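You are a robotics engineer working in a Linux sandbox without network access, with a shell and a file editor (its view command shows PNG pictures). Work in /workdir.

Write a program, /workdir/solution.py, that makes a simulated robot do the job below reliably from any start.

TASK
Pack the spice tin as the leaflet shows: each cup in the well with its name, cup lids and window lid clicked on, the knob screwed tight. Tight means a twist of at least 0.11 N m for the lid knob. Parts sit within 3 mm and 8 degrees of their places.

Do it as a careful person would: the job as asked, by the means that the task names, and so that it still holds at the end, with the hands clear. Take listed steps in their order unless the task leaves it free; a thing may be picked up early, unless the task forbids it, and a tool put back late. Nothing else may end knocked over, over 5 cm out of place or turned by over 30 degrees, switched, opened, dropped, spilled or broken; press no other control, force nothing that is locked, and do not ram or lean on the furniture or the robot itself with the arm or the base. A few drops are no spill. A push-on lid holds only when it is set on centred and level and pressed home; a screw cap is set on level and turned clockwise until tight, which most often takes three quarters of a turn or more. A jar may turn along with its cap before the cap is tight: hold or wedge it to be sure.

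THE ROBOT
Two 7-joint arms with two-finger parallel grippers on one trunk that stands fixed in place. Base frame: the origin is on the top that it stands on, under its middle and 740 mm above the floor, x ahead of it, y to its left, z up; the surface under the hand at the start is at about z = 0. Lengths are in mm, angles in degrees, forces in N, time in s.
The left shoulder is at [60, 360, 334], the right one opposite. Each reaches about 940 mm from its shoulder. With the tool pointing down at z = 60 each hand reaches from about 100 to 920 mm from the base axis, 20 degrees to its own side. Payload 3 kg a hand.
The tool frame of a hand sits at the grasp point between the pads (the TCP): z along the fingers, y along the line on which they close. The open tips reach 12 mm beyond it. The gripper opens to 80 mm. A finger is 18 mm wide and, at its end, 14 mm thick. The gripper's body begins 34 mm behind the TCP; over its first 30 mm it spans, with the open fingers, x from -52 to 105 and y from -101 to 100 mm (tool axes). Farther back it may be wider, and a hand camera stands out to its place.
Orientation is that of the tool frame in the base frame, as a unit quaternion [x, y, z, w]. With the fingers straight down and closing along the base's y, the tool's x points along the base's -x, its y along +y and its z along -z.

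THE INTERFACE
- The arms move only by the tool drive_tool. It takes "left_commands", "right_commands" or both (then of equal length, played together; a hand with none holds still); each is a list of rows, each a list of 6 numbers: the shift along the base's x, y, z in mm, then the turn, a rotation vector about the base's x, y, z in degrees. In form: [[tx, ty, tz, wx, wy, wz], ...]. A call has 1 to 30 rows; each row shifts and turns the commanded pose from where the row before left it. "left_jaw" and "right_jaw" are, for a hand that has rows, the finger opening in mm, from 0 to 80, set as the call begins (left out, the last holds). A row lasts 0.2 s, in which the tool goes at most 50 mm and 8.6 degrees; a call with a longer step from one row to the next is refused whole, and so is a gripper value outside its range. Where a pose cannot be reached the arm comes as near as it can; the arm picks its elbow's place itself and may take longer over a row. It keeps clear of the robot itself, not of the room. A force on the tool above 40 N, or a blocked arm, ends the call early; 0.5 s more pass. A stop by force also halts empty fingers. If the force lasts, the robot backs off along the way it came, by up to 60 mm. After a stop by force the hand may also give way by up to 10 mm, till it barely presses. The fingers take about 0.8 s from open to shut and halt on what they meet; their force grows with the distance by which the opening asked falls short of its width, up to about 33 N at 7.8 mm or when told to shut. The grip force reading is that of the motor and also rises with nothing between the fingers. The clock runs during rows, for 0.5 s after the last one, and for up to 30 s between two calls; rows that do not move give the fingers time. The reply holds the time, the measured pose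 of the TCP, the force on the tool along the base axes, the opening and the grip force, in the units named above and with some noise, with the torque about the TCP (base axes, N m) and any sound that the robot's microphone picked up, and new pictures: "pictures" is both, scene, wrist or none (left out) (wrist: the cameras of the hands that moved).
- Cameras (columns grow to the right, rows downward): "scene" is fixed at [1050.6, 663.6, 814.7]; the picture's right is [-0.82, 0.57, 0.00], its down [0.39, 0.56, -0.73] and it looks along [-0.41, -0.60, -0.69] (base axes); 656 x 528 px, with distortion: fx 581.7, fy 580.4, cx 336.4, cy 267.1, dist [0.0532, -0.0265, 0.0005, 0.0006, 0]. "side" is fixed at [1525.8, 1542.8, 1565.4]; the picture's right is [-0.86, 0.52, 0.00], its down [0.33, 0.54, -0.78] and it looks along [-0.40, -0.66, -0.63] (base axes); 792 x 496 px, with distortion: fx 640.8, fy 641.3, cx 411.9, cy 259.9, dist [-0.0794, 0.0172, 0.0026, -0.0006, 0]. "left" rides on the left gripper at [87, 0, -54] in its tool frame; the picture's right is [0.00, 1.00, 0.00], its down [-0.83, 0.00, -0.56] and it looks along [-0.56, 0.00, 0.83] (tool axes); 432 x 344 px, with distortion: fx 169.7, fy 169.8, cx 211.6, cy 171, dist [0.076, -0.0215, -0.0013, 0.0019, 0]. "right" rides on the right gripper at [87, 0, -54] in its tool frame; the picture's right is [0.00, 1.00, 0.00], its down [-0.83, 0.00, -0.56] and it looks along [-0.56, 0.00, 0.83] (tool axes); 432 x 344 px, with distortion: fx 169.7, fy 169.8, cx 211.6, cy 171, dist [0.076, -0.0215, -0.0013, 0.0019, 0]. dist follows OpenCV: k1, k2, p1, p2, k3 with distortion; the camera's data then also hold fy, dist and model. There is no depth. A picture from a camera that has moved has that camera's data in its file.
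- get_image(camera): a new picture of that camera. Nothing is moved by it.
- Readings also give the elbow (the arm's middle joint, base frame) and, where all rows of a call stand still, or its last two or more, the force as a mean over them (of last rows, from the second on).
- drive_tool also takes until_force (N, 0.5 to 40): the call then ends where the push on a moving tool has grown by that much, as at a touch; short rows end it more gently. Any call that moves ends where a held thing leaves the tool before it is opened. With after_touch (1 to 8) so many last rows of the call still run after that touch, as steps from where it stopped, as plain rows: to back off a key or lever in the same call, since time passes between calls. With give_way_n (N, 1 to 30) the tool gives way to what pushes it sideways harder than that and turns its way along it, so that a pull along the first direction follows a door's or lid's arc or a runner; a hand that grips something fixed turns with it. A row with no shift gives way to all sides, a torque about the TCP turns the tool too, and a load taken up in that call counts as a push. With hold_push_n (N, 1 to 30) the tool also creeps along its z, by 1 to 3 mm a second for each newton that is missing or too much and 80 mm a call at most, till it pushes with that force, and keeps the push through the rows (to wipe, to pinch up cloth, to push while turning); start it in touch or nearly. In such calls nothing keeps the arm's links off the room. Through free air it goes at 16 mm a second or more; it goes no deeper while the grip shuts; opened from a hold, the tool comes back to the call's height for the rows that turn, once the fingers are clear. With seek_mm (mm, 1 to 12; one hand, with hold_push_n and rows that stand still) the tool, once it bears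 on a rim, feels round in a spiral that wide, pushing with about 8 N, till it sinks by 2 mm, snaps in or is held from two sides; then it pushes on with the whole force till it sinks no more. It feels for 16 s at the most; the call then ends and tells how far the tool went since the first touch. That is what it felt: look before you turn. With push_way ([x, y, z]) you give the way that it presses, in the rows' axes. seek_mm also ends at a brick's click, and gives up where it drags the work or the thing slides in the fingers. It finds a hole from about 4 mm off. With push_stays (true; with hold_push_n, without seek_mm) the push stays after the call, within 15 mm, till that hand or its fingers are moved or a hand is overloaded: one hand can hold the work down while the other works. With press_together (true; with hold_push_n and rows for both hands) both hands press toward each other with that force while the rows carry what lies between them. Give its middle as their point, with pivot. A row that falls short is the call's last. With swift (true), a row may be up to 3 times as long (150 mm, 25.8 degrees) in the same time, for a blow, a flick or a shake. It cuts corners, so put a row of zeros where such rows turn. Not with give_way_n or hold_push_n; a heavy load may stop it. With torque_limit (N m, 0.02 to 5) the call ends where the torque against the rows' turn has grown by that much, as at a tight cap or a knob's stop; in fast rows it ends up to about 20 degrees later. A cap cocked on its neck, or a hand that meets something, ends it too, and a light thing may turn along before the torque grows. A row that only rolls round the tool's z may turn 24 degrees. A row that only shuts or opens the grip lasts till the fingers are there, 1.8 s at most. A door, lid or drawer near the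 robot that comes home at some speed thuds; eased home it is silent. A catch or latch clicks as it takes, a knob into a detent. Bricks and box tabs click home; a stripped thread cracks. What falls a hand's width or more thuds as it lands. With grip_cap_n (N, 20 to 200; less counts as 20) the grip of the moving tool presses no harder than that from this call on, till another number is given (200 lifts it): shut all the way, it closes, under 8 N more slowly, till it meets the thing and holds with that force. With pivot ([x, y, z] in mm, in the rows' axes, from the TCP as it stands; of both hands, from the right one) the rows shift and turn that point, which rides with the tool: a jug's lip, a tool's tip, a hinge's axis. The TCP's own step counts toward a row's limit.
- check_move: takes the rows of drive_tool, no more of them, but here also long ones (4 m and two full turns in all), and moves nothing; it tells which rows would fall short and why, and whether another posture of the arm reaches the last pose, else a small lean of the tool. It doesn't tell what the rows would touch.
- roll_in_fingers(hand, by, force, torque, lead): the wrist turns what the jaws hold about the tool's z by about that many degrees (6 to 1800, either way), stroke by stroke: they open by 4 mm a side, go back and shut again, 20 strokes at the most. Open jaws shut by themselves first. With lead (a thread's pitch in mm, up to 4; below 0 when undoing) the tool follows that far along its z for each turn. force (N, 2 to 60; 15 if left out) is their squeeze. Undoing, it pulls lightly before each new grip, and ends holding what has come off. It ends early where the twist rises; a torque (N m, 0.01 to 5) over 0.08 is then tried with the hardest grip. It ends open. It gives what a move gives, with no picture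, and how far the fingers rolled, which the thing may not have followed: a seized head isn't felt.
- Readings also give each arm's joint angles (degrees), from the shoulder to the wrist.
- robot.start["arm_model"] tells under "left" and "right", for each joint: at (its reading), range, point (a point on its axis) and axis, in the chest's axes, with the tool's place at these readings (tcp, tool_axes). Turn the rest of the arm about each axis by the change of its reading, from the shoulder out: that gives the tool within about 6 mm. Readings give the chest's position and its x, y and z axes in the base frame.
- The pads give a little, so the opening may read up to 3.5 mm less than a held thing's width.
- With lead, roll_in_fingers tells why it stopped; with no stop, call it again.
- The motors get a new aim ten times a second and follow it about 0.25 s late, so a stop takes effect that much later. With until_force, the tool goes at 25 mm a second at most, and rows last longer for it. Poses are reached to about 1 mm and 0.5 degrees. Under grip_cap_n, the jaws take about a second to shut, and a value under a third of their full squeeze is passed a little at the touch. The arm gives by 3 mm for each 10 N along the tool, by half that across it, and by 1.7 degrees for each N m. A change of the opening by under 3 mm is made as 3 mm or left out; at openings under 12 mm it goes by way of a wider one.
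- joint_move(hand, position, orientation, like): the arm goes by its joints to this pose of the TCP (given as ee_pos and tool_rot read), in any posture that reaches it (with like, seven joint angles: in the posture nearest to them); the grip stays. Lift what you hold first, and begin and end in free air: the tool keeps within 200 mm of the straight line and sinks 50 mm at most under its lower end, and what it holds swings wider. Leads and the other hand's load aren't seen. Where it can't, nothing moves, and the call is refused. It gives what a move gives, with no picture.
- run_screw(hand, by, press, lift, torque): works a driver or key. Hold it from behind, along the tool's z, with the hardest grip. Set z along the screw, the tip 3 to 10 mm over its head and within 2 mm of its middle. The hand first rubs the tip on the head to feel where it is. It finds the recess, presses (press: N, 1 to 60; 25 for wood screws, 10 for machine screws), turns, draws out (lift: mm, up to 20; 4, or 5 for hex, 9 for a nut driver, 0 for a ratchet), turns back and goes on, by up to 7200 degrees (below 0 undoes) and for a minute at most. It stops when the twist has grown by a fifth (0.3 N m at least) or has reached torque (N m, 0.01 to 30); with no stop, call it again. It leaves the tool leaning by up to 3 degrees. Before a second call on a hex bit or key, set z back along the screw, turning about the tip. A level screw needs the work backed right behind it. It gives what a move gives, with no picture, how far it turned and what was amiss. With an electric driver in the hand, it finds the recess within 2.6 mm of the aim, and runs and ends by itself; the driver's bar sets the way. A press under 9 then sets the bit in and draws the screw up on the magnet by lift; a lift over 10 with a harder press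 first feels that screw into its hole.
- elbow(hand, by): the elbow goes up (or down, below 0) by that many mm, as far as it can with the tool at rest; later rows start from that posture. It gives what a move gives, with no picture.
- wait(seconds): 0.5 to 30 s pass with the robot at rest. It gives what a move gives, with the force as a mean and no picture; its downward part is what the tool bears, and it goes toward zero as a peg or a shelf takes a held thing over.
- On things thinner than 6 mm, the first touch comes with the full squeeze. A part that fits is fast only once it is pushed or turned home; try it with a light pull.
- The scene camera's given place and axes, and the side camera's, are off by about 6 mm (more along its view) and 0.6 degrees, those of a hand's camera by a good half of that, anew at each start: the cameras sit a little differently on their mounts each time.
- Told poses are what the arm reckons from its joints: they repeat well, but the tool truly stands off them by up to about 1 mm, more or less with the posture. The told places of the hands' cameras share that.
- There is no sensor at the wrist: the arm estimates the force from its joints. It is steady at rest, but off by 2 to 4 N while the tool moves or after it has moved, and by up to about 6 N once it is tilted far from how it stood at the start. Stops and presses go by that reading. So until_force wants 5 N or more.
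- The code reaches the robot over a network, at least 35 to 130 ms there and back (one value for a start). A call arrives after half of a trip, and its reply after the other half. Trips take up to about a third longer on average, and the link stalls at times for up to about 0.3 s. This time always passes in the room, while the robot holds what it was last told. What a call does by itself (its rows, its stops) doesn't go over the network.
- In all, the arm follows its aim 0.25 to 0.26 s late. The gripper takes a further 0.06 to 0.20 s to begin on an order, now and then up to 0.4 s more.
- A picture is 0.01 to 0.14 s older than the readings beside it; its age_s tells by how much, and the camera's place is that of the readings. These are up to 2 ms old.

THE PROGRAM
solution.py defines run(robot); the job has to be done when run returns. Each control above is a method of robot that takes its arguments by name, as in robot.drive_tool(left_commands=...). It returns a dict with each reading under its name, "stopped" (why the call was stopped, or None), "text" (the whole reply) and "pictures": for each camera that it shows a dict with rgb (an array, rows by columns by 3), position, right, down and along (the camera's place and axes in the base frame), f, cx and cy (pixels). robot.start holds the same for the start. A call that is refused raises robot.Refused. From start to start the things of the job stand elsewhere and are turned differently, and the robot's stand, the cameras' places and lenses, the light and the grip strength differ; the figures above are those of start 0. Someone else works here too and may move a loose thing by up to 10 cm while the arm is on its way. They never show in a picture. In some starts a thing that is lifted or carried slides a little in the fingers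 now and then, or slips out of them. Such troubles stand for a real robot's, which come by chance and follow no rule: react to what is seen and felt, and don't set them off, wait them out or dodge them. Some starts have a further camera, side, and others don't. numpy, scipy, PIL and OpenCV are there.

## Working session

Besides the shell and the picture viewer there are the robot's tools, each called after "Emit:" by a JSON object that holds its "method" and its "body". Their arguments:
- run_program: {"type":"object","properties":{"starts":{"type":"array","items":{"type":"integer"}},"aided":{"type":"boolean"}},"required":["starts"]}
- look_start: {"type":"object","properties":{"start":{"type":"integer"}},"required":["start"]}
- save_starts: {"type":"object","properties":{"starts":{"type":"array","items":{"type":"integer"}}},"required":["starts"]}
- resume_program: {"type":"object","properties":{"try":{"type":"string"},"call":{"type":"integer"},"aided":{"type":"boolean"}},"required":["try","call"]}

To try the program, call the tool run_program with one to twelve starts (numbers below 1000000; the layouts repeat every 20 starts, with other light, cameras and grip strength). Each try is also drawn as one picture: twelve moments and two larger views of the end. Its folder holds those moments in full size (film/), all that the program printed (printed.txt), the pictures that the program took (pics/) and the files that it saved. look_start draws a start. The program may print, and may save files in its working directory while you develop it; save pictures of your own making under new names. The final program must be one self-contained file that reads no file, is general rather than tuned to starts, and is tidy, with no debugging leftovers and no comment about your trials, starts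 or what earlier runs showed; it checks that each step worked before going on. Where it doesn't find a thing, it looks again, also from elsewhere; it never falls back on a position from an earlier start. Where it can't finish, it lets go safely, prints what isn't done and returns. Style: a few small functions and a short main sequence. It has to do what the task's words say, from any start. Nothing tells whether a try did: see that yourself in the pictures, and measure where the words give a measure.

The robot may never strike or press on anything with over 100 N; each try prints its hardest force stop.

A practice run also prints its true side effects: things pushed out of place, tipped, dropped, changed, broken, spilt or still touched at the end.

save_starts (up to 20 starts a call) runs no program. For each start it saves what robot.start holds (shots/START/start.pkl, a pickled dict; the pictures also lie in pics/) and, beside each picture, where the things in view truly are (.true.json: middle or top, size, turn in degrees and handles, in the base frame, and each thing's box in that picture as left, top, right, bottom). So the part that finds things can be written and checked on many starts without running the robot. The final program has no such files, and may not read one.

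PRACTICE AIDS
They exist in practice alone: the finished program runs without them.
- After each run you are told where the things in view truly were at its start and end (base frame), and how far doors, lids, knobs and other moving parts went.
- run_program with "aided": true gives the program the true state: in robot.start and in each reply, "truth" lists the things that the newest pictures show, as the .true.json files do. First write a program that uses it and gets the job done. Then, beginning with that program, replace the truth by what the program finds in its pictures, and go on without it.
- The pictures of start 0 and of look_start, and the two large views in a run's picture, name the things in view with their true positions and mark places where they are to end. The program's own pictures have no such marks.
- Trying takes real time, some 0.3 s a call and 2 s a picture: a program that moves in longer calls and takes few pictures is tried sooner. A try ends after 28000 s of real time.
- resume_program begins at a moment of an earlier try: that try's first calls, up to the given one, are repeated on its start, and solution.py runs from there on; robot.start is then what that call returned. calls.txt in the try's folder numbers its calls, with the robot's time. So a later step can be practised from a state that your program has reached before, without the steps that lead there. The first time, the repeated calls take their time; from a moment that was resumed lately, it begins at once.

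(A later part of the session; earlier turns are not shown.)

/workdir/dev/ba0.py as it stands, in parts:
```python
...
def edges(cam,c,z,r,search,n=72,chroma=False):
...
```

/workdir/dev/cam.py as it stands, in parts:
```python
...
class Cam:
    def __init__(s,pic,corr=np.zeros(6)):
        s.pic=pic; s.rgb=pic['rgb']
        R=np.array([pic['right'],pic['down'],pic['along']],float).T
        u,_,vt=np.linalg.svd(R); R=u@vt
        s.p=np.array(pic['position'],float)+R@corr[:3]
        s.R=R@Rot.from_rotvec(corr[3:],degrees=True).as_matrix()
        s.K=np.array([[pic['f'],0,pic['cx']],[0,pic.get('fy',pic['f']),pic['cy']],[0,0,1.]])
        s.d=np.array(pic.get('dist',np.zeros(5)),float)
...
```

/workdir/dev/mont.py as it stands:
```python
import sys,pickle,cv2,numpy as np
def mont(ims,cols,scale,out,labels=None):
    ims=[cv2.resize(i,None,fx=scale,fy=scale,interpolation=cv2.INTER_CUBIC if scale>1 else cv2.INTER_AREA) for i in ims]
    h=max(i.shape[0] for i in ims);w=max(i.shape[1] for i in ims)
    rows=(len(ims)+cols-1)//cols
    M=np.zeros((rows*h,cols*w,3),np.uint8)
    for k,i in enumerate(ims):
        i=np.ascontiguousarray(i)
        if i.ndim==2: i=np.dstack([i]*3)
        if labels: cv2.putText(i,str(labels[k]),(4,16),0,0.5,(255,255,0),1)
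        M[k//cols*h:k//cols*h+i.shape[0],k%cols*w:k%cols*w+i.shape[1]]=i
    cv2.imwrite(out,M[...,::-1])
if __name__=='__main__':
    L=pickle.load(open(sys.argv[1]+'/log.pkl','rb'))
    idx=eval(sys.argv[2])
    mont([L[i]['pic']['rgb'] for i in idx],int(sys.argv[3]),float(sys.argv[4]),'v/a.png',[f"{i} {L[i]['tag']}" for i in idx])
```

View /workdir/v/a.png

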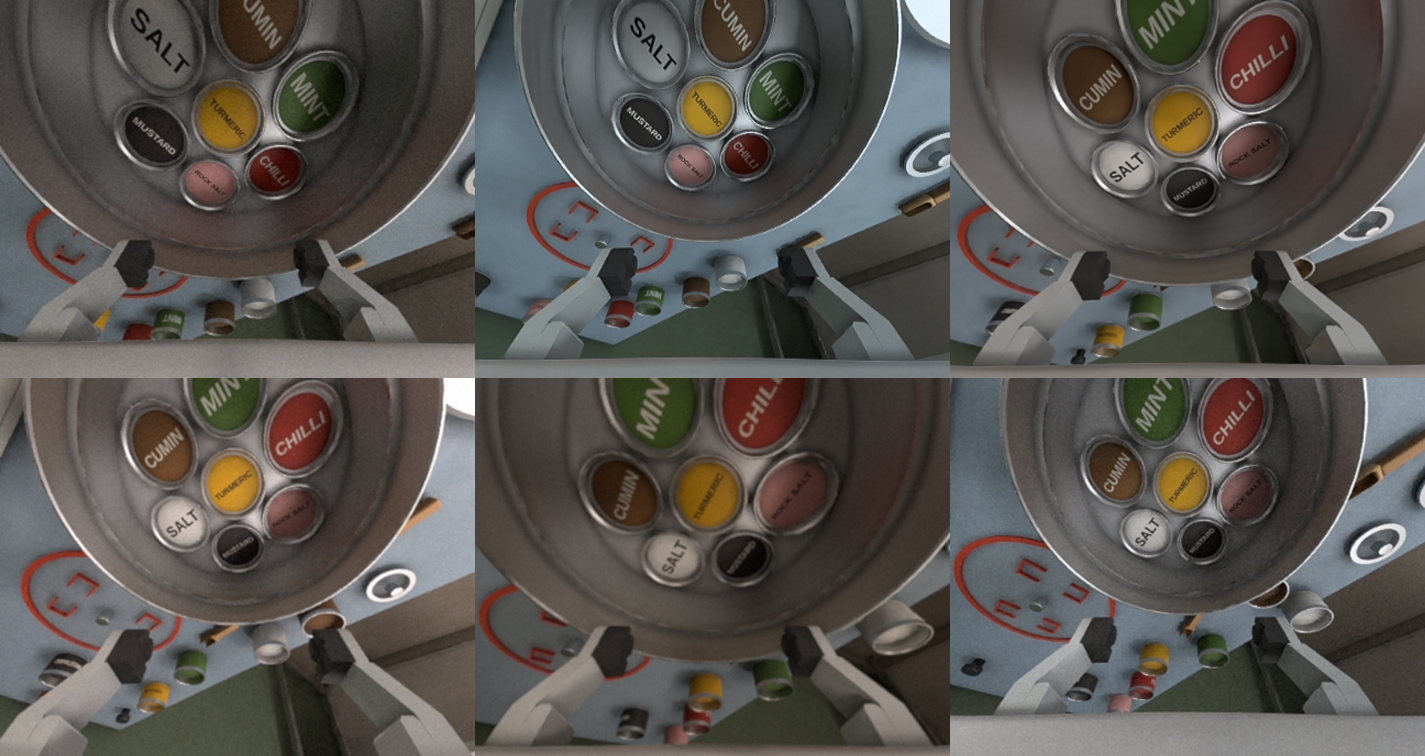

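```bash
cd /workdir; cat > src/a_vision.py <<'E'
"""Packs the spice tin: cups, cup lids, inner lid, scoops, window lid, knob.

Lengths are in mm, angles in degrees, forces in N. A pose is a 4 x 4 matrix in the base frame; a part's
origin is the middle of its underside.
"""
from dataclasses import dataclass

import cv2
import numpy as np
from scipy.optimize import least_squares, linear_sum_assignment
from scipy.spatial.transform import Rotation


class Trouble(Exception):
    """A step did not work."""


# ---------------------------------------------------------------- geometry

def pose(position, yaw=0.0):
    matrix = np.eye(4)
    matrix[:3, :3] = Rotation.from_euler("z", yaw, degrees=True).as_matrix()
    matrix[:len(position), 3] = position
    return matrix


def nudged(matrix, change):
    """The pose shifted by change[:3] and turned about its origin by change[3:], in base axes."""
    result = matrix.copy()
    result[:3, 3] += change[:3]
    if len(change) > 3:
        result[:3, :3] = Rotation.from_rotvec(change[3:6], degrees=True).as_matrix() @ matrix[:3, :3]
    return result


def carry(matrix, points):
    return points @ matrix[:3, :3].T + matrix[:3, 3]


def heading(vector):
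    return np.degrees(np.arctan2(vector[1], vector[0]))


def yaw_of(matrix):
    return heading(matrix[:, 0])


def tilt_of(matrix):
    return np.degrees(np.arccos(min(1.0, abs(matrix[2, 2]))))


def along(yaw):
    return np.array([np.cos(np.radians(yaw)), np.sin(np.radians(yaw))])


def wrap(angle, period=360):
    return (angle + period / 2) % period - period / 2


def apart(a, b):
    """The level distance between two poses."""
    return np.linalg.norm(a[:2, 3] - b[:2, 3])


# ---------------------------------------------------------------- outlines
# An outline has one row a point: x, y, z, the level normal that leads off the material, and its sort.

TOP, MARK, FOOT = -1, 0, 1


def circle(radius, z, sort=TOP, middle=(0, 0)):
    """A round edge; a negative radius is the edge of a hole."""
    count = int(np.clip(3 * abs(radius), 36, 200))
    out = along(np.arange(count) * 360 / count).T
    return np.c_[out * abs(radius) + middle, np.full(count, z), out * np.sign(radius), np.full(count, sort)]


def line(start, end, z, sort=TOP):
    """A straight edge with the material on its left."""
    way = np.subtract(end, start, dtype=float)
    count = max(3, int(np.linalg.norm(way) / 1.5))
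    points = start + way * ((np.arange(count) + 0.5) / count)[:, None]
    normal = np.array([way[1], -way[0]]) / np.linalg.norm(way)
    return np.c_[points, np.tile([z, *normal, sort], (count, 1))]


def mirrored(outline, axis):
    twin = outline.copy()
    twin[:, [axis, axis + 3]] *= -1
    return np.vstack([outline, twin])


def shifted(outline, x, y):
    return outline + [x, y, 0, 0, 0, 0]


# ---------------------------------------------------------------- pictures

class View:
    """A picture of a hand's camera, with the camera's place corrected by the error of its mount."""

    def __init__(self, picture, tool, opening, mount):
        self.picture, self.tool = picture, tool
        self.lens = np.array([picture["f"], picture["fy"]])
        self.middle = np.array([picture["cx"], picture["cy"]])
        self.remount(mount)
        self.rgb = picture["rgb"].astype(np.float32)
        smooth = cv2.GaussianBlur(self.rgb, (0, 0), 0.7)
        self.slopes = [cv2.Sobel(smooth, -1, 1 - axis, axis, scale=1 / 8) for axis in (0, 1)]
        self.grain = 1.5 * np.percentile(np.linalg.norm(self.slopes[0], axis=2), 40) + 0.3
        self.free = np.zeros(self.rgb.shape[:2], np.uint8)
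        self.free[3:-40, 3:-3] = 1
        for side in (-1, 1):
            for depth, thick, half in (((13.5, -10), 15.5, 10.5), ((-8, -30), 32, 13)):
                corners = [(x, side * (opening / 2 + y), z) for x in (-half, half) for y in (-1, thick) for z in depth]
                self.hide(carry(tool, np.array(corners)))

    def remount(self, mount):
        told = Rotation.from_matrix(np.array([self.picture[axis] for axis in ("right", "down", "along")]).T)
        self.eye = self.picture["position"] + told.apply(mount[:3])
        self.axes = (told * Rotation.from_rotvec(mount[3:], degrees=True)).as_matrix()
        return self

    def hide(self, points):
        """Leaves out the part of the picture that the body around these points covers."""
        cv2.fillConvexPoly(self.free, cv2.convexHull(self.project(points).round().astype(np.int32)), 0)

    def project(self, points):
        seen = (points - self.eye) @ self.axes
        x, y = (seen[..., axis] / np.maximum(seen[..., 2], 1.0) for axis in (0, 1))
        k1, k2, p1, p2, k3 = self.picture["dist"]
        r2 = np.minimum(x * x + y * y, 3.2)
        gain = 1 + r2 * (k1 + r2 * (k2 + r2 * k3))
        bent = [x * gain + 2 * p1 * x * y + p2 * (r2 + 2 * x * x), y * gain + p1 * (r2 + 2 * y * y) + 2 * p2 * x * y]
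        return np.clip(np.stack(bent, -1) * self.lens + self.middle, -2000, 2000)

    def shows(self, points):
        return sample(self.free, self.project(points)) > 0

    def colours(self, points):
        return sample(self.rgb, self.project(points))

    def crossing(self, points, z):
        """Where the lines of sight to the points pass the height z."""
        share = (z - points[..., 2:]) / (self.eye[2] - points[..., 2:])
        return (points + share * (self.eye - points))[..., :2]

    def ground(self, z, step):
        """A level grid at height z over the part of the table that the picture shows well."""
        height = self.eye[2] - z
        middle = self.eye[:2] + 0.7 * height * self.axes[:2, 2]
        ticks = np.arange(-1.3 * height - 20, 1.3 * height + 20, step)
        x, y = np.meshgrid(middle[0] + ticks, middle[1] + ticks)
        return np.dstack([x, y, np.full_like(x, z)])

    def slant(self, point):
        return np.linalg.norm(point[:2] - self.eye[:2]) / (self.eye[2] - point[2])


def sample(image, pixels):
    grid = np.atleast_2d(pixels).astype(np.float32)
    grid = grid.reshape(-1, grid.shape[-2], 2)
    return cv2.remap(image, grid, None, cv2.INTER_LINEAR).reshape(pixels.shape[:-1] + image.shape[2:])


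def find_rings(view, radii, z, least=0.4, step=1.5):
    """The places, each with its score, where the picture shows concentric level circles of these radii."""
    grid = view.ground(z, step)
    shown = cv2.erode(view.shows(grid).astype(np.float32), np.ones((3, 3)))
    pixels = view.project(grid)
    pixels_x, pixels_y = np.gradient(pixels, axis=1), np.gradient(pixels, axis=0)
    du, dv = (sample(slope, pixels) for slope in view.slopes)
    gx, gy = (du * way[..., :1] + dv * way[..., 1:] for way in (pixels_x, pixels_y))
    sharp = (du * du + dv * dv).sum(2)
    weight = shown * sharp / (sharp + (2 * view.grain) ** 2) / ((gx * gx + gy * gy).sum(2) + 1e-6)
    ticks = np.arange(-int(max(radii) / step) - 3, int(max(radii) / step) + 4) * step
    x, y = np.meshgrid(ticks, ticks)
    band = sum(np.exp(-((np.hypot(x, y) - radius) / step) ** 2) / radius for radius in radii)
    band, angle = band / band.sum(), 2 * np.arctan2(y, x)

    def swept(field, kernel):
        return cv2.filter2D(field.astype(np.float32), -1, kernel.astype(np.float32), borderType=cv2.BORDER_CONSTANT)

    score = swept((gx * gx - gy * gy).sum(2) * weight, band * np.cos(angle))
    score += swept(2 * (gx * gy).sum(2) * weight, band * np.sin(angle))
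    score /= np.maximum(swept(shown, band), 0.8 if max(radii) < 50 else 0.45)
    peaks = (score > least) & (score == cv2.dilate(score, np.ones((17, 17))))
    return sorted(zip(score[peaks], map(tuple, grid[peaks][:, :2])), reverse=True)


def find_edges(view, points, normals, reach):
    """For each outline point: the edge nearest to it in the picture, its direction, and if there is one."""
    pixels = view.project(points)
    run = view.project(points + np.cross([0, 0, 0.2], normals)) - pixels
    across = np.c_[run[:, 1], -run[:, 0]] / (np.linalg.norm(run, axis=1)[:, None] + 1e-9)
    spread = np.maximum(reach * np.abs(((view.project(points + normals) - pixels) * across).sum(1)), 0.8)
    ticks = np.linspace(-2.5, 2.5, 41)
    probes = pixels[:, None] + across[:, None] * (spread[:, None] * ticks)[..., None]
    du, dv = (sample(slope, probes) for slope in view.slopes)
    nu, nv = across[:, None, :1], across[:, None, 1:]
    strength = np.sqrt(np.maximum(((du * nu + dv * nv) ** 2 - (du * nv - dv * nu) ** 2).sum(2), 0))
    strength = cv2.GaussianBlur(strength, (7, 1), 1.2)
    crest = (strength[:, 1:-1] >= strength[:, :-2]) & (strength[:, 1:-1] > strength[:, 2:])
    merit = crest * (strength[:, 1:-1] > 1.3 * view.grain) * np.sqrt(strength[:, 1:-1]) * np.exp(-ticks[1:-1] ** 2 / 2)
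    rows, best = np.arange(len(points)), merit.argmax(1) + 1
    before, peak, after = (strength[rows, best + offset] for offset in (-1, 0, 1))
    fine = np.clip((before - after) / (2 * (before - 2 * peak + after) - 1e-9), -0.5, 0.5)
    return pixels + across * (spread * (ticks[best] + fine / 8))[:, None], across, merit.max(1) > 0


def in_sight(view, outline, where):
    """The points of an outline at a pose that this view shows as clean edges."""
    points, normals = carry(where, outline[:, :3]), outline[:, 3:5] @ where[:3, :2].T
    toward = view.eye - points
    facing = (toward * normals).sum(1) / np.abs(toward @ where[:3, 2])
    keep = view.shows(points) & (facing * outline[:, 5] > -0.04)
    return outline[keep], points[keep], normals[keep]


def adjust(scene, spreads, reaches):
    """Finds the changes for which the outlines of scene(changes) lie on the edges of their pictures.

    scene gives a list of (view, outline, pose); spreads say how large each change may well be.
    Returns the changes and the share of the outlines' points that met an edge.
    """
    spreads, change, quality = np.array(spreads, float), np.zeros(len(spreads)), 0.0
    for reach in reaches:
        marks, count = [], 0
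        for view, outline, where in scene(change):
            outline, points, normals = in_sight(view, outline, where)
            count += len(points)
            pixels, across, found = find_edges(view, points, normals, reach) if len(points) else [points] * 3
            marks.append([values[found] for values in (outline[:, :3], pixels, across)] if len(points) else None)
        if sum(len(mark[0]) for mark in marks if mark) < 12:
            return change, 0.0

        def misses(scaled):
            return np.concatenate([((view.project(carry(where, mark[0])) - mark[1]) * mark[2]).sum(1)
                                   for (view, _, where), mark in zip(scene(scaled * spreads), marks) if mark])

        def robust(scaled):
            miss, soft = misses(scaled), max(0.35, 0.5 * reach)
            return np.r_[np.sign(miss) * soft * np.sqrt(np.log1p((miss / soft) ** 2)), 0.7 * scaled]

        scaled = least_squares(robust, change / spreads, method="lm", xtol=1e-4, ftol=1e-4).x
        change, quality = scaled * spreads, (np.abs(misses(scaled)) < 0.8).sum() / count
    return change, quality


def fit(view, outline, guess, spreads=(5, 5, 0, 0, 0, 0), reaches=(2, 1.2, 0.8, 0.8)):
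    """The pose near guess at which the outline lies on the picture's edges, and how well it does."""
    loose = np.nonzero(spreads)[0]

    def changed(change):
        full = np.zeros(6)
        full[loose] = change
        return nudged(guess, full)

    change, quality = adjust(lambda change: [(view, outline, changed(change))], np.take(spreads, loose), reaches)
    return changed(change), quality


def tint(rgb):
    """Red and blue against green, and a fifth of the brightness, as logarithms."""
    logs = np.log(rgb + 4.0) - np.log(132)
    return np.stack([logs[..., 0] - logs[..., 1], logs[..., 2] - logs[..., 1], logs.mean(-1) / 5], -1)
E
cat > src/b_tin.py <<'E'


# ---------------------------------------------------------------- the tin

SPICES = {"turmeric": (0.29, -1.10, -0.08), "chilli": (0.87, -0.18, -0.18), "mint": (-0.21, -0.52, -0.14),
          "cumin": (0.30, -0.36, -0.14), "salt": (0.02, -0.03, 0.04), "mustard": (0.07, -0.05, -0.24),
          "rock salt": (0.33, -0.05, -0.08)}
WELLS = dict(zip(SPICES, [np.zeros(2)] + [66 * along(60 * place) for place in range(6)]))
TIN_RADIUS, TIN_RIM, TIN_LEDGE, TIN_FLOOR, WELL_TOP = 107.0, 82.0, 58.0, 4.0, 12.0
TIN_OUTLINE = circle(TIN_RADIUS, TIN_RIM)
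PATCH = np.vstack([circle(radius, 0)[::3, :3] for radius in (6, 11, 15)])


def well_pose(tin, name, z=TIN_FLOOR):
    return tin @ pose([*WELLS[name], z])


def seen_inside(view, tin, outline):
    """The part of an outline in the tin that its wall does not hide."""
    passing = view.crossing(carry(tin, outline[:, :3]), TIN_RIM)
    return outline[np.linalg.norm(passing - tin[:2, 3], axis=1) < TIN_RADIUS - 4]


def label_outline(view, tin, names):
    """The edges of these wells' labels, but for what the wells' rings hide."""
    parts = []
    for name in names:
        label = circle(24.8, TIN_FLOOR, MARK, WELLS[name])
        passing = view.crossing(carry(tin, label[:, :3]), WELL_TOP + 1)
        parts.append(label[np.linalg.norm(passing - well_pose(tin, name)[:2, 3], axis=1) < 26.5])
    return seen_inside(view, tin, np.vstack(parts))


def tin_yaw(view, middle, filled):
    """The turn of the tin at which the colours in the wells match their names best, and the match."""
    yaws, match = np.arange(0, 360, 2), 0
    for name in list(SPICES)[1:]:
        z = 36 if name in filled else TIN_FLOOR
        patch = np.vstack([circle(radius, z, MARK, WELLS[name])[::4, :3] for radius in (10, 17, 22)])
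        points = np.array([carry(pose(middle, yaw), patch) for yaw in yaws])
        miss = np.linalg.norm(tint(view.colours(points)) - SPICES[name], axis=-1)
        match = match + (np.exp(-(miss / 0.22) ** 2) * view.shows(points)).mean(1)
    match = sum(np.roll(match, shift) for shift in range(-2, 3)) / 5
    return yaws[match.argmax()], match.max()


def find_open_tin(view, filled=()):
    """The pose of the tin, from its rim and the colours in it, or None."""
    for _, middle in find_rings(view, [TIN_RADIUS], TIN_RIM, 0.3)[:3]:
        yaw, match = tin_yaw(view, middle, filled)
        if match > 1.0:
            return pose(middle, yaw)
    return None


def calibrate(views):
    """The error of a camera's mount and the tin's pose, from views of the empty tin from several sides."""
    middles = np.array([[*middle, TIN_FLOOR] for middle in WELLS.values()])
    sightings = []
    for view in views:
        tin = find_open_tin(view)
        if tin is not None:
            tin, quality = fit(view, label_outline(view, tin, SPICES), tin, (5, 5, 4, 0, 0, 4), (4, 3, 2, 1.2, 1))
            if quality > 0.5:
                sightings.append((view, tin, view.project(carry(tin, middles))))
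    if len(sightings) < 3:
        raise Trouble("the tin's labels were not seen from enough sides")
    first = pose(sightings[0][1][:2, 3], yaw_of(sightings[0][1]))
    spreads = np.array([4, 4, 4, 0.4, 0.4, 0.4, 20, 20, 5])

    def tin_at(values):
        return nudged(first, [values[6], values[7], 0, 0, 0, values[8]])

    def misses(values):
        return np.concatenate([(view.remount(values[:6]).project(carry(tin_at(values), middles)) - pixels).ravel()
                               for view, _, pixels in sightings] + [values / spreads])

    rough = least_squares(misses, np.zeros(9), loss="soft_l1").x
    labels = [label_outline(view.remount(rough[:6]), tin_at(rough), SPICES) for view, _, _ in sightings]
    change, quality = adjust(lambda change: [(view.remount((rough + change)[:6]), outline, tin_at(rough + change))
                                             for (view, _, _), outline in zip(sightings, labels)],
                             spreads, (1.5, 1, 0.8, 0.8))
    if quality < 0.6:
        raise Trouble("the views of the tin do not agree")
    return (rough + change)[:6], tin_at(rough + change), quality
E
cat > dev/lib.py <<'E'
import pickle,sys,glob,time,types
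sys.path.insert(0,'/workdir/dev')
import numpy as np, cv2
from mont import mont
np.set_printoptions(suppress=True,linewidth=170,precision=2)
S=types.ModuleType('S'); sys.modules['S']=S
exec(compile(''.join(open(f).read() for f in sorted(glob.glob('/workdir/src/*.py'))),'main','exec'),S.__dict__)
def toolpose(st,h):
    T=np.eye(4); T[:3,:3]=S.Rotation.from_quat(st[h+'_tool_rot']).as_matrix(); T[:3,3]=st[h+'_ee_pos']; return T
def view(l,mount=np.zeros(6)):
    return S.View(l['pic'],toolpose(l['state'],l['cam']),l['state'][l['cam']+'_opening'],mount)
def draw(v,items,scale=3,crop=None,mask=False):
    im=v.rgb.copy()
    if mask: im[v.free==0]*=0.6
    im=cv2.resize(np.clip(im*1.2,0,255).astype(np.uint8),None,fx=scale,fy=scale,interpolation=cv2.INTER_CUBIC)
    U=[]
    for o,T in items:
        o,P,N=S.in_sight(v,o,T)
        for u in (v.project(P)+0.5)*scale-0.5: cv2.circle(im,(int(round(u[0])),int(round(u[1]))),0 if scale<3 else 1,(0,255,0),-1); U.append(u)
    if crop:
        c=((np.max(U,0)+np.min(U,0))/2).astype(int); im=cv2.getRectSubPix(im,(crop,crop),tuple(map(float,c)))
    return im
E
cat > dev/t.py <<'E'
from lib import *
M={}
for s in range(20,30):
    L=pickle.load(open(f'runs/013_start{s}/log.pkl','rb'))
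    tr=[t for t in L[0]['truth'] if t['name']=='spice tin'][0]
    t0=time.time(); T=S.find_open_tin(view(L[0])); print(s,'first',None if T is None else (T[:2,3]-tr['centre'][:2],round(S.wrap(S.yaw_of(T)-tr['yaw']))),round(time.time()-t0,2))
    for h in ('right','left'):
        t0=time.time()
        V=[view(l) for l in L if l['tag']=='cal' and l['cam']==h]
        try:
            m,T,q=S.calibrate(V); M[s,h]=m
            print('   ',h,m,T[:2,3]-tr['centre'][:2],round(S.wrap(S.yaw_of(T)-tr['yaw']),1),round(q,2),round(time.time()-t0,1),'grain',round(V[0].grain,1))
        except S.Trouble as e: print('   ',h,e)
pickle.dump(M,open('v/mounts.pkl','wb'))
E
python3 dev/t.py
```

```text
20 first (array([ 3.47, -1.61]), 0) 0.12
    right the tin's labels were not seen from enough sides
    left the tin's labels were not seen from enough sides
21 first (array([-2.21,  1.58]), 1) 0.09
    right [-0.96  2.21  1.01 -0.16 -0.06 -0.  ] [ 0.39 -0.58] -0.7 0.91 0.4 grain 2.4
    left the tin's labels were not seen from enough sides
22 first (array([ 5.66, -2.25]), 0) 0.09
    right [ 0.61 -4.6  -0.42 -0.3   0.23  0.18] [-0.49 -0.29] -0.6 0.92 0.4 grain 1.6
    left [ 0.88  0.45  3.1  -0.28 -0.14 -0.04] [-0.51  0.15] -0.2 0.89 0.4 grain 2.4
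23 first (array([-8.  , -2.94]), 1) 0.1
    right the tin's labels were not seen from enough sides
    left [ 0.42 -4.49 -3.34 -0.88  0.05  0.01] [-0.17  0.89] 0.6 0.88 0.5 grain 1.8
24 first (array([1.53, 0.66]), 0) 0.1
    right [ 0.02  0.65  2.25  0.16 -0.2   0.03] [0.17 0.56] -0.4 0.95 0.4 grain 1.5
    left [ 0.26 -1.05  0.29 -0.52  0.09  0.15] [ 0.48 -0.5 ] -0.1 0.91 0.4 grain 1.8
25 first (array([ 3.71, -2.71]), 1) 0.09
    right [ 1.08 -3.15 -1.89 -0.24  0.22  0.07] [ 0.67 -0.11] 0.3 0.92 0.4 grain 1.5
    left the tin's labels were not seen from enough sides
26 first (array([1.88, 3.85]), 0) 0.09
    right the tin's labels were not seen from enough sides
    left [-6.32 -2.49  4.95 -0.27  0.08  0.12] [-0.56 -0.18] -0.1 0.85 0.4 grain 2.0
27 first (array([ 1.12, -0.75]), -1) 0.1
    right [-1.11 -2.63  1.2  -0.29  0.06 -0.  ] [-0.42 -0.22] -0.4 0.92 0.4 grain 2.0
    left the tin's labels were not seen from enough sides
28 first (array([-3.41,  0.78]), 0) 0.11
    right [ 0.04 -0.02  1.89 -0.19  0.2   0.08] [-0.44  0.3 ] 0.1 0.88 0.4 grain 1.8
    left the tin's labels were not seen from enough sides
29 first (array([-8.64,  0.14]), -4) 0.12
    right the tin's labels were not seen from enough sides
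    left [-3.26 -2.77 -0.66 -0.01  0.01 -0.05] [-0.1   0.28] 0.1 0.93 0.4 grain 2.6
```

```bash
cd /workdir; cat > dev/t.py <<'E'
from lib import *
for s,h in ((20,'right'),(20,'left'),(21,'left'),(23,'right'),(26,'right'),(29,'right')):
    L=pickle.load(open(f'runs/013_start{s}/log.pkl','rb'))
    tr=[t for t in L[0]['truth'] if t['name']=='spice tin'][0]
    for l in L:
        if l['tag']=='cal' and l['cam']==h:
            v=view(l); c=S.find_rings(v,[107],82,0.15)[:2]
            T=S.find_open_tin(v); q=None
            if T is not None: T2,q=S.fit(v,S.label_outline(v,T,S.SPICES),T,(5,5,4,0,0,4),(4,3,2,1.2,1))
            print(s,h,[(round(float(a),2),np.array(b)-tr['centre'][:2],np.array(S.tin_yaw(v,b,()))) for a,b in c],q)
E
python3 dev/t.py
```

```text
20 right [(0.43, array([-1.17,  8.07]), array([90.  ,  2.96])), (0.29, array([ 7.83, 36.57]), array([122.  ,   1.52]))] 0.45989304812834225
20 right [(0.5, array([-4.96, -3.88]), array([86.  ,  3.59])), (0.28, array([ -6.46, -30.88]), array([92. ,  2.2]))] 0.49645390070921985
20 right [(0.46, array([ 0.13, -8.11]), array([90.  ,  2.53])), (0.24, array([ 36.13, -20.11]), array([138.  ,   1.38]))] 0.4327956989247312
20 right [(0.51, array([7.64, 2.64]), array([94.  ,  3.01])), (0.31, array([-109.36, -178.86]), array([176.  ,   1.48]))] 0.4481132075471698
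20 left [(0.5, array([ -1.54, -11.21]), array([92.  ,  2.91])), (0.37, array([ 11.96, -26.21]), array([92.  ,  2.32]))] 0.2942708333333333
20 left [(0.48, array([-4.01,  8.  ]), array([84.  ,  3.04])), (0.37, array([30.49, 41.  ]), array([142.  ,   1.85]))] 0.4146919431279621
20 left [(0.32, array([11.14,  0.2 ]), array([96.  ,  2.67])), (0.29, array([-14.36,  34.7 ]), array([42.  ,  1.36]))] 0.2371967654986523
20 left [(0.55, array([ 1.96, -7.83]), array([88.  ,  3.15])), (0.37, array([  4.96, -25.83]), array([70.  ,  1.83]))] 0.4576271186440678
21 left [(0.55, array([-2.87, -0.37]), array([92.  ,  3.37])), (0.31, array([ 10.63, -24.37]), array([92.  ,  2.48]))] 0.48223350253807107
21 left [(0.6, array([-0.78,  3.04]), array([96.  ,  3.67])), (0.4, array([ 5.22, 22.54]), array([94. ,  2.4]))] 0.5275
21 left [(0.39, array([4.03, 0.52]), array([100.  ,   3.04])), (0.31, array([-16.97,  30.52]), array([66.  ,  1.48]))] 0.5
21 left [(0.6, array([-0.33, -1.69]), array([92.  ,  3.49])), (0.38, array([ 20.67, -13.69]), array([80.  ,  1.47]))] 0.5222772277227723
23 right [(0.38, array([-10.11,   9.62]), array([356.  ,   2.28])), (0.17, array([-32.61,  32.12]), array([44.  ,  1.24]))] 0.25139664804469275
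23 right [(0.5, array([ -4.11, -10.66]), array([0.  , 2.81])), (0.35, array([ 18.39, -19.66]), array([358.  ,   2.38]))] 0.49747474747474746
23 right [(0.39, array([ 6.25, -7.48]), array([356.  ,   2.57])), (0.19, array([36.25, 12.02]), array([334.  ,   1.44]))] 0.418848167539267
23 right [(0.44, array([ 7.2 , 11.72]), array([354.  ,   2.89])), (0.38, array([-162.3 ,  -78.28]), array([18.  ,  1.55]))] 0.36523929471032746
26 right [(0.47, array([-1.2 , 11.62]), array([80.  ,  2.86])), (0.33, array([12.3 , 35.62]), array([120.  ,   1.52]))] 0.3720316622691293
26 right [(0.56, array([-4.65, -3.52]), array([82.  ,  3.56])), (0.38, array([  5.85, -24.52]), array([84.  ,  2.33]))] 0.5748218527315915
26 right [(0.5, array([-3.38, -9.41]), array([82.  ,  2.69])), (0.32, array([ 29.62, -28.91]), array([144.  ,   1.26]))] 0.44148936170212766
26 right [(0.55, array([ 9.34, -0.73]), array([90.  ,  2.68])), (0.39, array([10.84, 26.27]), array([84.  ,  1.49]))] 0.4056603773584906
29 right [(0.32, array([-0.14, 17.83]), array([94.  ,  2.48])), (0.27, array([ 8.86, 40.33]), array([128.  ,   1.47]))] 0.19718309859154928
29 right [(0.43, array([-7.85, -8.9 ]), array([90.  ,  3.03])), (0.33, array([-13.85, -31.4 ]), array([98.  ,  1.75]))] 0.36255924170616116
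29 right [(0.37, array([  1.81, -17.99]), array([92.  ,  1.93])), (0.28, array([ 34.81, -32.99]), array([154. ,   1.1]))] 0.28169014084507044
29 right [(0.45, array([13.25,  3.78]), array([94.  ,  2.69])), (0.42, array([-175.75,  -74.22]), array([94. ,  1.5]))] 0.26354679802955666
```

```bash
cd /workdir; python3 - <<'E'
s=open('src/b_tin.py').read()
a=s.index('def tin_yaw'); b=s.index('def calibrate')
s=s[:a]+'''def find_open_tin(view, filled=(), step=2.0):
    """The pose at which the colours of the labels, or of the cups on them, are seen best, or None."""
    grid, margin = view.ground(TIN_FLOOR, step), 34
    ticks = np.arange(-13, 14) * step
    disc = (np.hypot(*np.meshgrid(ticks, ticks)) < 24).astype(np.float32)
    likeness = {}
    for name, colour in SPICES.items():
        points = grid + [0, 0, 30 * (name in filled)]
        miss = np.linalg.norm(tint(view.colours(points)) - colour, axis=-1)
        alike = (np.exp(-(miss / 0.25) ** 2) * view.shows(points)).astype(np.float32)
        likeness[name] = np.pad(cv2.filter2D(alike, -1, disc / disc.sum()), margin)
    size, best = len(grid), (1.8, None)
    for yaw in range(0, 360, 3):
        match = 0
        for name in SPICES:
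            column, row = np.round(well_pose(pose([0, 0], yaw), name)[:2, 3] / step).astype(int) + margin
            match = match + likeness[name][row:row + size, column:column + size]
        if match.max() > best[0]:
            best = match.max(), pose(grid.reshape(-1, 3)[match.argmax(), :2], yaw)
    return best[1]


'''+s[b:]
s=s.replace('PATCH = np.vstack([circle(radius, 0)[::3, :3] for radius in (6, 11, 15)])\n','')
s=s.replace("(5, 5, 4, 0, 0, 4), (4, 3, 2, 1.2, 1))","(5, 5, 4, 0, 0, 4), (2.5, 2, 1.2, 1))")
open('src/b_tin.py','w').write(s)
E
cat > dev/t.py <<'E'
from lib import *
M={}
for s in range(20,30):
    L=pickle.load(open(f'runs/013_start{s}/log.pkl','rb'))
    tr=[t for t in L[0]['truth'] if t['name']=='spice tin'][0]
    t0=time.time(); T=S.find_open_tin(view(L[0])); print(s,'first',None if T is None else (T[:2,3]-tr['centre'][:2],round(S.wrap(S.yaw_of(T)-tr['yaw']))),round(time.time()-t0,2))
    for h in ('right','left'):
        t0=time.time()
        V=[view(l) for l in L if l['tag']=='cal' and l['cam']==h]
        qs=[]
        for v in V:
            T=S.find_open_tin(v); qs.append(S.fit(v,S.label_outline(v,T,S.SPICES),T,(5,5,4,0,0,4),(2.5,2,1.2,1))[1])
        try:
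            m,T,q=S.calibrate(V); M[s,h]=m
            print('   ',h,m,T[:2,3]-tr['centre'][:2],round(S.wrap(S.yaw_of(T)-tr['yaw']),1),round(q,2),np.array(qs))
        except S.Trouble as e: print('   ',h,e)
pickle.dump(M,open('v/mounts.pkl','wb'))
E
python3 dev/t.py
```

```text
20 first (array([ 3.79, -2.65]), 0) 0.31
    right [ 1.16 -2.05 -4.98 -0.47 -0.07 -0.04] [ 0.6  -0.39] -0.2 0.91 [0.92 0.86 0.89 0.94]
    left [-0.03 -1.91 -6.22 -0.66 -0.07  0.03] [-0.05 -0.76] 0.2 0.9 [0.51 0.62 0.94 0.84]
21 first (array([-3.37,  1.13]), 1) 0.28
    right [-0.83  1.53  0.69 -0.36 -0.1   0.01] [ 0.36 -0.49] -0.7 0.9 [0.93 0.86 0.88 0.93]
    left [-0.92 -3.38 -4.11 -0.1   0.22  0.29] [-0.06 -0.14] -0.5 0.93 [0.94 0.95 0.95 0.9 ]
22 first (array([ 3.44, -2.16]), -2) 0.29
    right [ 0.61 -4.6  -0.42 -0.3   0.23  0.18] [-0.49 -0.29] -0.6 0.92 [0.94 0.86 0.93 0.97]
    left [ 0.88  0.45  3.1  -0.28 -0.14 -0.04] [-0.51  0.15] -0.2 0.89 [0.87 0.9  0.94 0.85]
23 first (array([-1.16, -4.22]), 1) 0.31
    right [ 6.15  1.54 -4.27 -0.35 -0.17 -0.12] [0.29 1.36] 0.4 0.89 [0.55 0.86 0.47 0.94]
    left [ 0.12 -4.29 -3.36 -0.84  0.11  0.05] [-0.09  0.89] 0.6 0.91 [0.9  0.89 0.91 0.85]
24 first (array([-0.06,  0.27]), -1) 0.31
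    right [ 0.02  0.65  2.25  0.16 -0.2   0.03] [0.17 0.56] -0.4 0.95 [0.96 0.9  0.94 0.96]
    left [ 0.26 -1.05  0.29 -0.52  0.09  0.15] [ 0.48 -0.5 ] -0.1 0.91 [0.91 0.93 0.96 0.89]
25 first (array([ 4.  , -3.21]), 1) 0.31
    right [ 1.11 -3.1  -1.88 -0.22  0.2   0.08] [ 0.68 -0.11] 0.2 0.92 [0.96 0.86 0.91 0.94]
    left [ 1.49 -1.01  5.6   0.08  0.03 -0.05] [0.54 0.76] 0.6 0.92 [0.92 0.95 0.94 0.86]
26 first (array([1.17, 2.91]), 1) 0.33
    right [-4.29 -0.31 -3.86 -0.1   0.23  0.18] [-0.41  0.19] -0.3 0.89 [0.93 0.86 0.89 0.91]
    left [-6.33 -2.45  4.92 -0.28  0.1   0.1 ] [-0.58 -0.22] -0.1 0.85 [0.84 0.86 0.93 0.79]
27 first (array([-0.11, -0.11]), 0) 0.31
    right [-1.11 -2.63  1.2  -0.3   0.06 -0.  ] [-0.42 -0.22] -0.4 0.92 [0.95 0.87 0.9  0.97]
    left [-1.44 -3.79 -3.35 -0.31 -0.13 -0.01] [-0.23 -0.19] -0.0 0.91 [0.92 0.92 0.96 0.9 ]
28 first (array([-1.17, -1.6 ]), 0) 0.3
    right [ 0.02 -0.29  1.84 -0.29  0.19  0.11] [-0.35  0.32] 0.0 0.88 [0.89 0.89 0.86 0.47]
    left the views of the tin do not agree
29 first (array([3.14, 0.29]), 1) 0.31
    right the views of the tin do not agree
    left [-3.26 -2.77 -0.66 -0.01  0.01 -0.05] [-0.1   0.28] 0.1 0.93 [0.9  0.94 0.96 0.93]
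```

```bash
cd /workdir; python3 - <<'E'
s=open('src/b_tin.py').read()
a=s.index('def calibrate'); b=s.index('    if len(sightings) < 3')
s=s[:a]+'''def sight_labels(view):
    """The pose of the empty tin as a camera with an unknown error sees it, or None."""
    tin = find_open_tin(view)
    if tin is None:
        return None
    ray = (view.eye - tin[:3, 3]) / view.eye[2]
    tries = [fit(view, label_outline(view, tin, SPICES), nudged(tin, ray * rise), (5, 5, 4, 0, 0, 4), (2, 1.5, 1, 1))
             for rise in (-9, -4.5, 0, 4.5, 9)]
    tin, quality = max(tries, key=lambda result: result[1])
    return tin if quality > 0.7 else None


def calibrate(views):
    """The error of a camera's mount and the tin's pose, from views of the empty tin from several sides."""
    middles = np.array([[*middle, TIN_FLOOR] for middle in WELLS.values()])
    sightings = [(view, tin, view.project(carry(tin, middles)))
                 for view in views if (tin := sight_labels(view)) is not None]
'''+s[b:]
open('src/b_tin.py','w').write(s)
E
cat > dev/t.py <<'E'
from lib import *
M={}
for s in range(20,30):
    L=pickle.load(open(f'runs/013_start{s}/log.pkl','rb'))
    tr=[t for t in L[0]['truth'] if t['name']=='spice tin'][0]
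    for h in ('right','left'):
        t0=time.time()
        V=[view(l) for l in L if l['tag']=='cal' and l['cam']==h]
        n=sum(S.sight_labels(v) is not None for v in V)
        try:
            m,T,q=S.calibrate(V); M[s,h]=m
            print(s,h,m,T[:2,3]-tr['centre'][:2],round(S.wrap(S.yaw_of(T)-tr['yaw']),1),round(q,2),n)
        except S.Trouble as e: print('   ',h,e)
pickle.dump(M,open('v/mounts.pkl','wb'))
E
python3 dev/t.py
```

```text
20 right [ 1.16 -2.05 -4.98 -0.47 -0.07 -0.04] [ 0.6  -0.39] -0.2 0.91 4
20 left [-0.06 -1.96 -6.24 -0.68 -0.06  0.03] [-0.05 -0.76] 0.2 0.9 4
21 right [-0.83  1.53  0.69 -0.36 -0.1   0.01] [ 0.36 -0.49] -0.7 0.9 4
21 left [-0.92 -3.38 -4.11 -0.1   0.22  0.29] [-0.06 -0.14] -0.5 0.93 4
22 right [ 0.61 -4.6  -0.42 -0.3   0.23  0.18] [-0.49 -0.29] -0.6 0.92 4
22 left [ 0.88  0.45  3.1  -0.28 -0.14 -0.04] [-0.51  0.15] -0.2 0.89 4
23 right [ 6.07  1.56 -4.28 -0.34 -0.15 -0.11] [0.29 1.35] 0.4 0.89 3
23 left [ 0.12 -4.29 -3.36 -0.84  0.11  0.05] [-0.09  0.89] 0.6 0.91 4
24 right [ 0.02  0.65  2.25  0.16 -0.2   0.03] [0.17 0.56] -0.4 0.95 4
24 left [ 0.26 -1.05  0.29 -0.52  0.09  0.15] [ 0.48 -0.5 ] -0.1 0.91 4
25 right [ 1.11 -3.1  -1.88 -0.22  0.2   0.08] [ 0.68 -0.11] 0.2 0.92 4
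25 left [ 1.49 -1.    5.6   0.09  0.03 -0.05] [0.54 0.76] 0.6 0.92 4
26 right [-4.29 -0.31 -3.86 -0.1   0.23  0.18] [-0.41  0.19] -0.3 0.89 4
26 left [-6.33 -2.45  4.92 -0.28  0.1   0.1 ] [-0.58 -0.22] -0.1 0.85 4
27 right [-1.11 -2.63  1.2  -0.3   0.06 -0.  ] [-0.42 -0.22] -0.4 0.92 4
27 left [-1.44 -3.79 -3.35 -0.31 -0.13 -0.01] [-0.23 -0.19] -0.0 0.91 4
28 right [ 0.02 -0.29  1.84 -0.29  0.19  0.11] [-0.35  0.32] 0.0 0.88 3
28 left [ 0.07 -0.59 -8.28 -0.61 -0.04 -0.06] [-0.63  0.49] 0.3 0.93 4
29 right [-0.18  3.41 -8.13  0.19 -0.11 -0.18] [ 0.97 -0.43] 0.2 0.91 4
29 left [-3.26 -2.77 -0.66 -0.01  0.01 -0.05] [-0.1   0.28] 0.1 0.93 4
```

```bash
cd /workdir; cat > src/c_parts.py <<'E'


# ---------------------------------------------------------------- the loose parts

@dataclass(eq=False)
class Kind:
    name: str
    outline: np.ndarray
    rings: tuple          # radii of the circles that it is found by, and their height
    radius: float
    height: float
    grip: tuple           # where the TCP takes it, in its own axes
    width: float          # the opening that the hand reads when it holds it
    opening: float        # the opening with which the hand comes


CRADLE_OFFSET = 48.0
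CRADLE = mirrored(mirrored(np.vstack([
    line((42.1, 0), (42.1, 13.3), 10.5), line((42.1, 13.3), (15.2, 13.3), 10.5),
    line((15.2, 10.3), (39.1, 10.3), 10.5), line((39.1, 10.3), (39.1, 0), 10.5)]), 0), 1)
CRADLES = mirrored(shifted(CRADLE, 0, CRADLE_OFFSET), 1)
SCOOP_OUTLINE = mirrored(np.vstack([
    line((37.5, 0), (37.5, 4), 10), line((35, 6), (-5, 6), 10), line((-9, 9), (-34, 9), 12),
    line((37.5, 0), (37.5, 4), 3, FOOT)]), 1)

CUP = Kind("cup", np.vstack([circle(26, 36), circle(-23.5, 36)]), ((26, 23.5), 36), 26, 36, (0, 0, 40.5), 51, 68)
CUP_LID = Kind("cup lid", np.vstack([circle(26, 9), circle(-20.2, 9.4), circle(6.5, 20)]), ((26, 20.2), 9.4),
               26, 20, (0, 0, 23), 12.5, 30)
INNER_LID = Kind("inner lid", np.vstack([circle(103, 4), circle(-95, 4), CRADLES]), ((103, 95), 4),
                 103, 19, (0, 0, 18.5), 16.8, 36)
WINDOW_LID = Kind("window lid", np.vstack([circle(107.5, 13), circle(-84.6, 14.6)]), ((107.5, 84.6), 14),
                  108, 40, (0, 0, 29), 19.1, 40)
KNOB = Kind("knob", circle(14.7, 21.4), ((14.7,), 20), 15, 24, (0, 0, 22), 28.4, 48)
SCOOP = Kind("scoop", SCOOP_OUTLINE, None, 39, 13, (4.5, 0, 14.5), 10.9, 30)
KINDS = CUP, CUP_LID, INNER_LID, SCOOP, WINDOW_LID, KNOB


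@dataclass(eq=False)
class Thing:
    kind: Kind
    pose: np.ndarray
    score: float
    colour: np.ndarray


def redness(view, points):
    return np.clip(tint(view.colours(points))[..., 0], 0, 0.6) * view.shows(points)


def cradles_yaw(view, lid):
    """The turn of the inner lid, but for half a turn: where its red cradles are."""
    walls = np.c_[CRADLES[:, :2] - 1.5 * CRADLES[:, 3:5], CRADLES[:, 2]]
    points = np.array([carry(lid @ pose([0, 0], yaw), walls) for yaw in range(180)])
    return lid @ pose([0, 0], redness(view, points).mean(1).argmax())


def find_scoops(view):
    """The poses of slim wooden things of a scoop's length; x leads from the bowl to the handle."""
    grid = view.ground(8, 1.0)
    colour = tint(view.colours(grid))
    wood = (colour[..., 0] - colour[..., 1] > 0.38) & (colour[..., 1] < -0.15) & view.shows(grid)
    count, blobs, stats, _ = cv2.connectedComponentsWithStats(wood.astype(np.uint8))
    for blob in range(1, count):
        if 600 < stats[blob, cv2.CC_STAT_AREA] < 2400:
            points = grid[blobs == blob][:, :2]
            way = np.linalg.svd(points - points.mean(0), full_matrices=False)[2]
            length, width = ((points - points.mean(0)) @ way.T).T
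            if 66 < np.ptp(length) < 92 and np.ptp(width) < 34:
                middle = (length.min() + length.max()) / 2
                ends = [width[(np.abs(length - middle - side * 20) < 10)].std() for side in (-1, 1)]
                yield pose(points.mean(0) + middle * way[0], heading(way[0] * np.sign(ends[0] - ends[1])))


def candidates(view, kind):
    if kind is SCOOP:
        return list(find_scoops(view))
    places = [pose(middle) for _, middle in find_rings(view, *kind.rings)[:12]]
    return [cradles_yaw(view, place) for place in places] if kind is INNER_LID else places


def find_things(view, kinds=KINDS):
    """The things of these kinds that stand on the table in a picture."""
    things = []
    for kind in kinds:
        for guess in candidates(view, kind):
            if view.slant(guess[:3, 3]) < 1.15:
                place, quality = fit(view, kind.outline, guess, (5, 5, 0, 0, 0, 4 * (kind in (SCOOP, INNER_LID))))
                inside = carry(place, np.vstack([circle(radius, kind.height - 3)[:, :3] for radius in (4, 8, 12)]))
                things.append(Thing(kind, place, quality, np.median(tint(view.colours(inside)), 0)))
    return things
E
cat > dev/t.py <<'E'
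from lib import *
M=pickle.load(open('v/mounts.pkl','rb'))
R=[]
for s in range(20,30):
    L=pickle.load(open(f'runs/013_start{s}/log.pkl','rb'))
    TR={(t['name'],tuple(t['centre'][:2]),t['yaw']) for l in L for t in l['truth']}
    t0=time.time()
    for i,l in enumerate(L):
        if l['tag']!='survey': continue
        v=view(l,M[s,l['cam']])
        for k in S.KINDS:
            rs={}
            if k.rings: rs=S.find_rings(v,*k.rings)
            for th in S.find_things(v,[k]):
                d=[(np.linalg.norm(th.pose[:2,3]-c),n,y) for n,c,y in TR]; d,n,y=min(d)
                r=min([(np.linalg.norm(np.array(b)-th.pose[:2,3]),a) for a,b in rs])[1] if k.rings else 0
                R.append((s,i,k.name,n,d,th.score,r,th.pose[:2,3],S.wrap(S.yaw_of(th.pose)-y),th.colour,v.slant(th.pose[:3,3])))
    print(s,round(time.time()-t0,1),end='; ')
pickle.dump(R,open('v/R.pkl','wb'))
print()
for k in S.KINDS:
    tp=[r for r in R if r[2]==k.name and r[3].endswith(k.name) and r[4]<5]; ot=[r for r in R if r[2]==k.name and not (r[3].endswith(k.name) and r[4]<5)]
    pc=lambda x:np.percentile(x,[0,5,25,50,75,95,100]) if len(x) else None
    print(k.name,len(tp),'q',pc([r[5] for r in tp]),'ring',pc([r[6] for r in tp]),'err',pc([r[4] for r in tp]))
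    print('   other',len(ot),'q',pc([r[5] for r in ot]),'ring',pc([r[6] for r in ot]))
    if k.name in('scoop','inner lid'): print('   yaw',pc([abs(S.wrap(r[8],360 if k.name=='scoop' else 180)) for r in tp]))
E
python3 dev/t.py
```

```text
20 8.7; 21 8.2; 22 9.2; 23 9.2; 24 9.1; 25 7.8; 26 8.0; 27 9.6; 28 9.5; 29 9.8; 
cup 164 q [0.5  0.57 0.68 0.75 0.8  0.86 0.97] ring [0.48 0.69 0.81 0.87 0.9  0.93 0.94] err [0.16 0.64 1.37 2.72 3.85 4.84 4.99]
   other 490 q [0.24 0.36 0.46 0.55 0.71 0.82 0.88] ring [0.4  0.43 0.53 0.65 0.88 0.94 0.97]
cup lid 126 q [0.49 0.58 0.75 0.88 0.96 1.   1.  ] ring [0.62 0.7  0.84 0.93 0.97 0.98 0.99] err [0.19 0.45 1.04 1.47 2.01 2.96 4.28]
   other 443 q [0.21 0.3  0.39 0.47 0.55 0.98 1.  ] ring [0.4  0.42 0.5  0.61 0.75 0.96 0.99]
inner lid 45 q [0.72 0.79 0.84 0.88 0.96 0.99 1.  ] ring [0.52 0.76 0.9  0.94 0.97 0.98 0.98] err [0.12 0.38 1.03 1.42 2.02 3.04 3.51]
   other 121 q [0.16 0.18 0.24 0.28 0.31 0.38 0.43] ring [0.4  0.42 0.49 0.58 0.66 0.76 0.84]
   yaw [0.02 0.04 0.16 0.41 0.79 1.92 5.96]
scoop 52 q [0.62 0.79 0.88 0.94 0.96 0.98 1.  ] ring [0. 0. 0. 0. 0. 0. 0.] err [0.23 0.41 0.89 1.39 2.18 3.18 3.94]
   other 0 q None ring None
   yaw [1.19 1.81 2.51 2.98 3.54 4.28 4.81]
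window lid 0 q None ring None err None
   other 181 q [0.   0.2  0.31 0.38 0.53 0.88 0.98] ring [0.4  0.41 0.44 0.52 0.69 0.98 0.99]
knob 0 q None ring None err None
   other 718 q [0.   0.   0.52 0.65 0.76 0.92 1.  ] ring [0.4  0.43 0.49 0.59 0.7  0.84 0.92]
```

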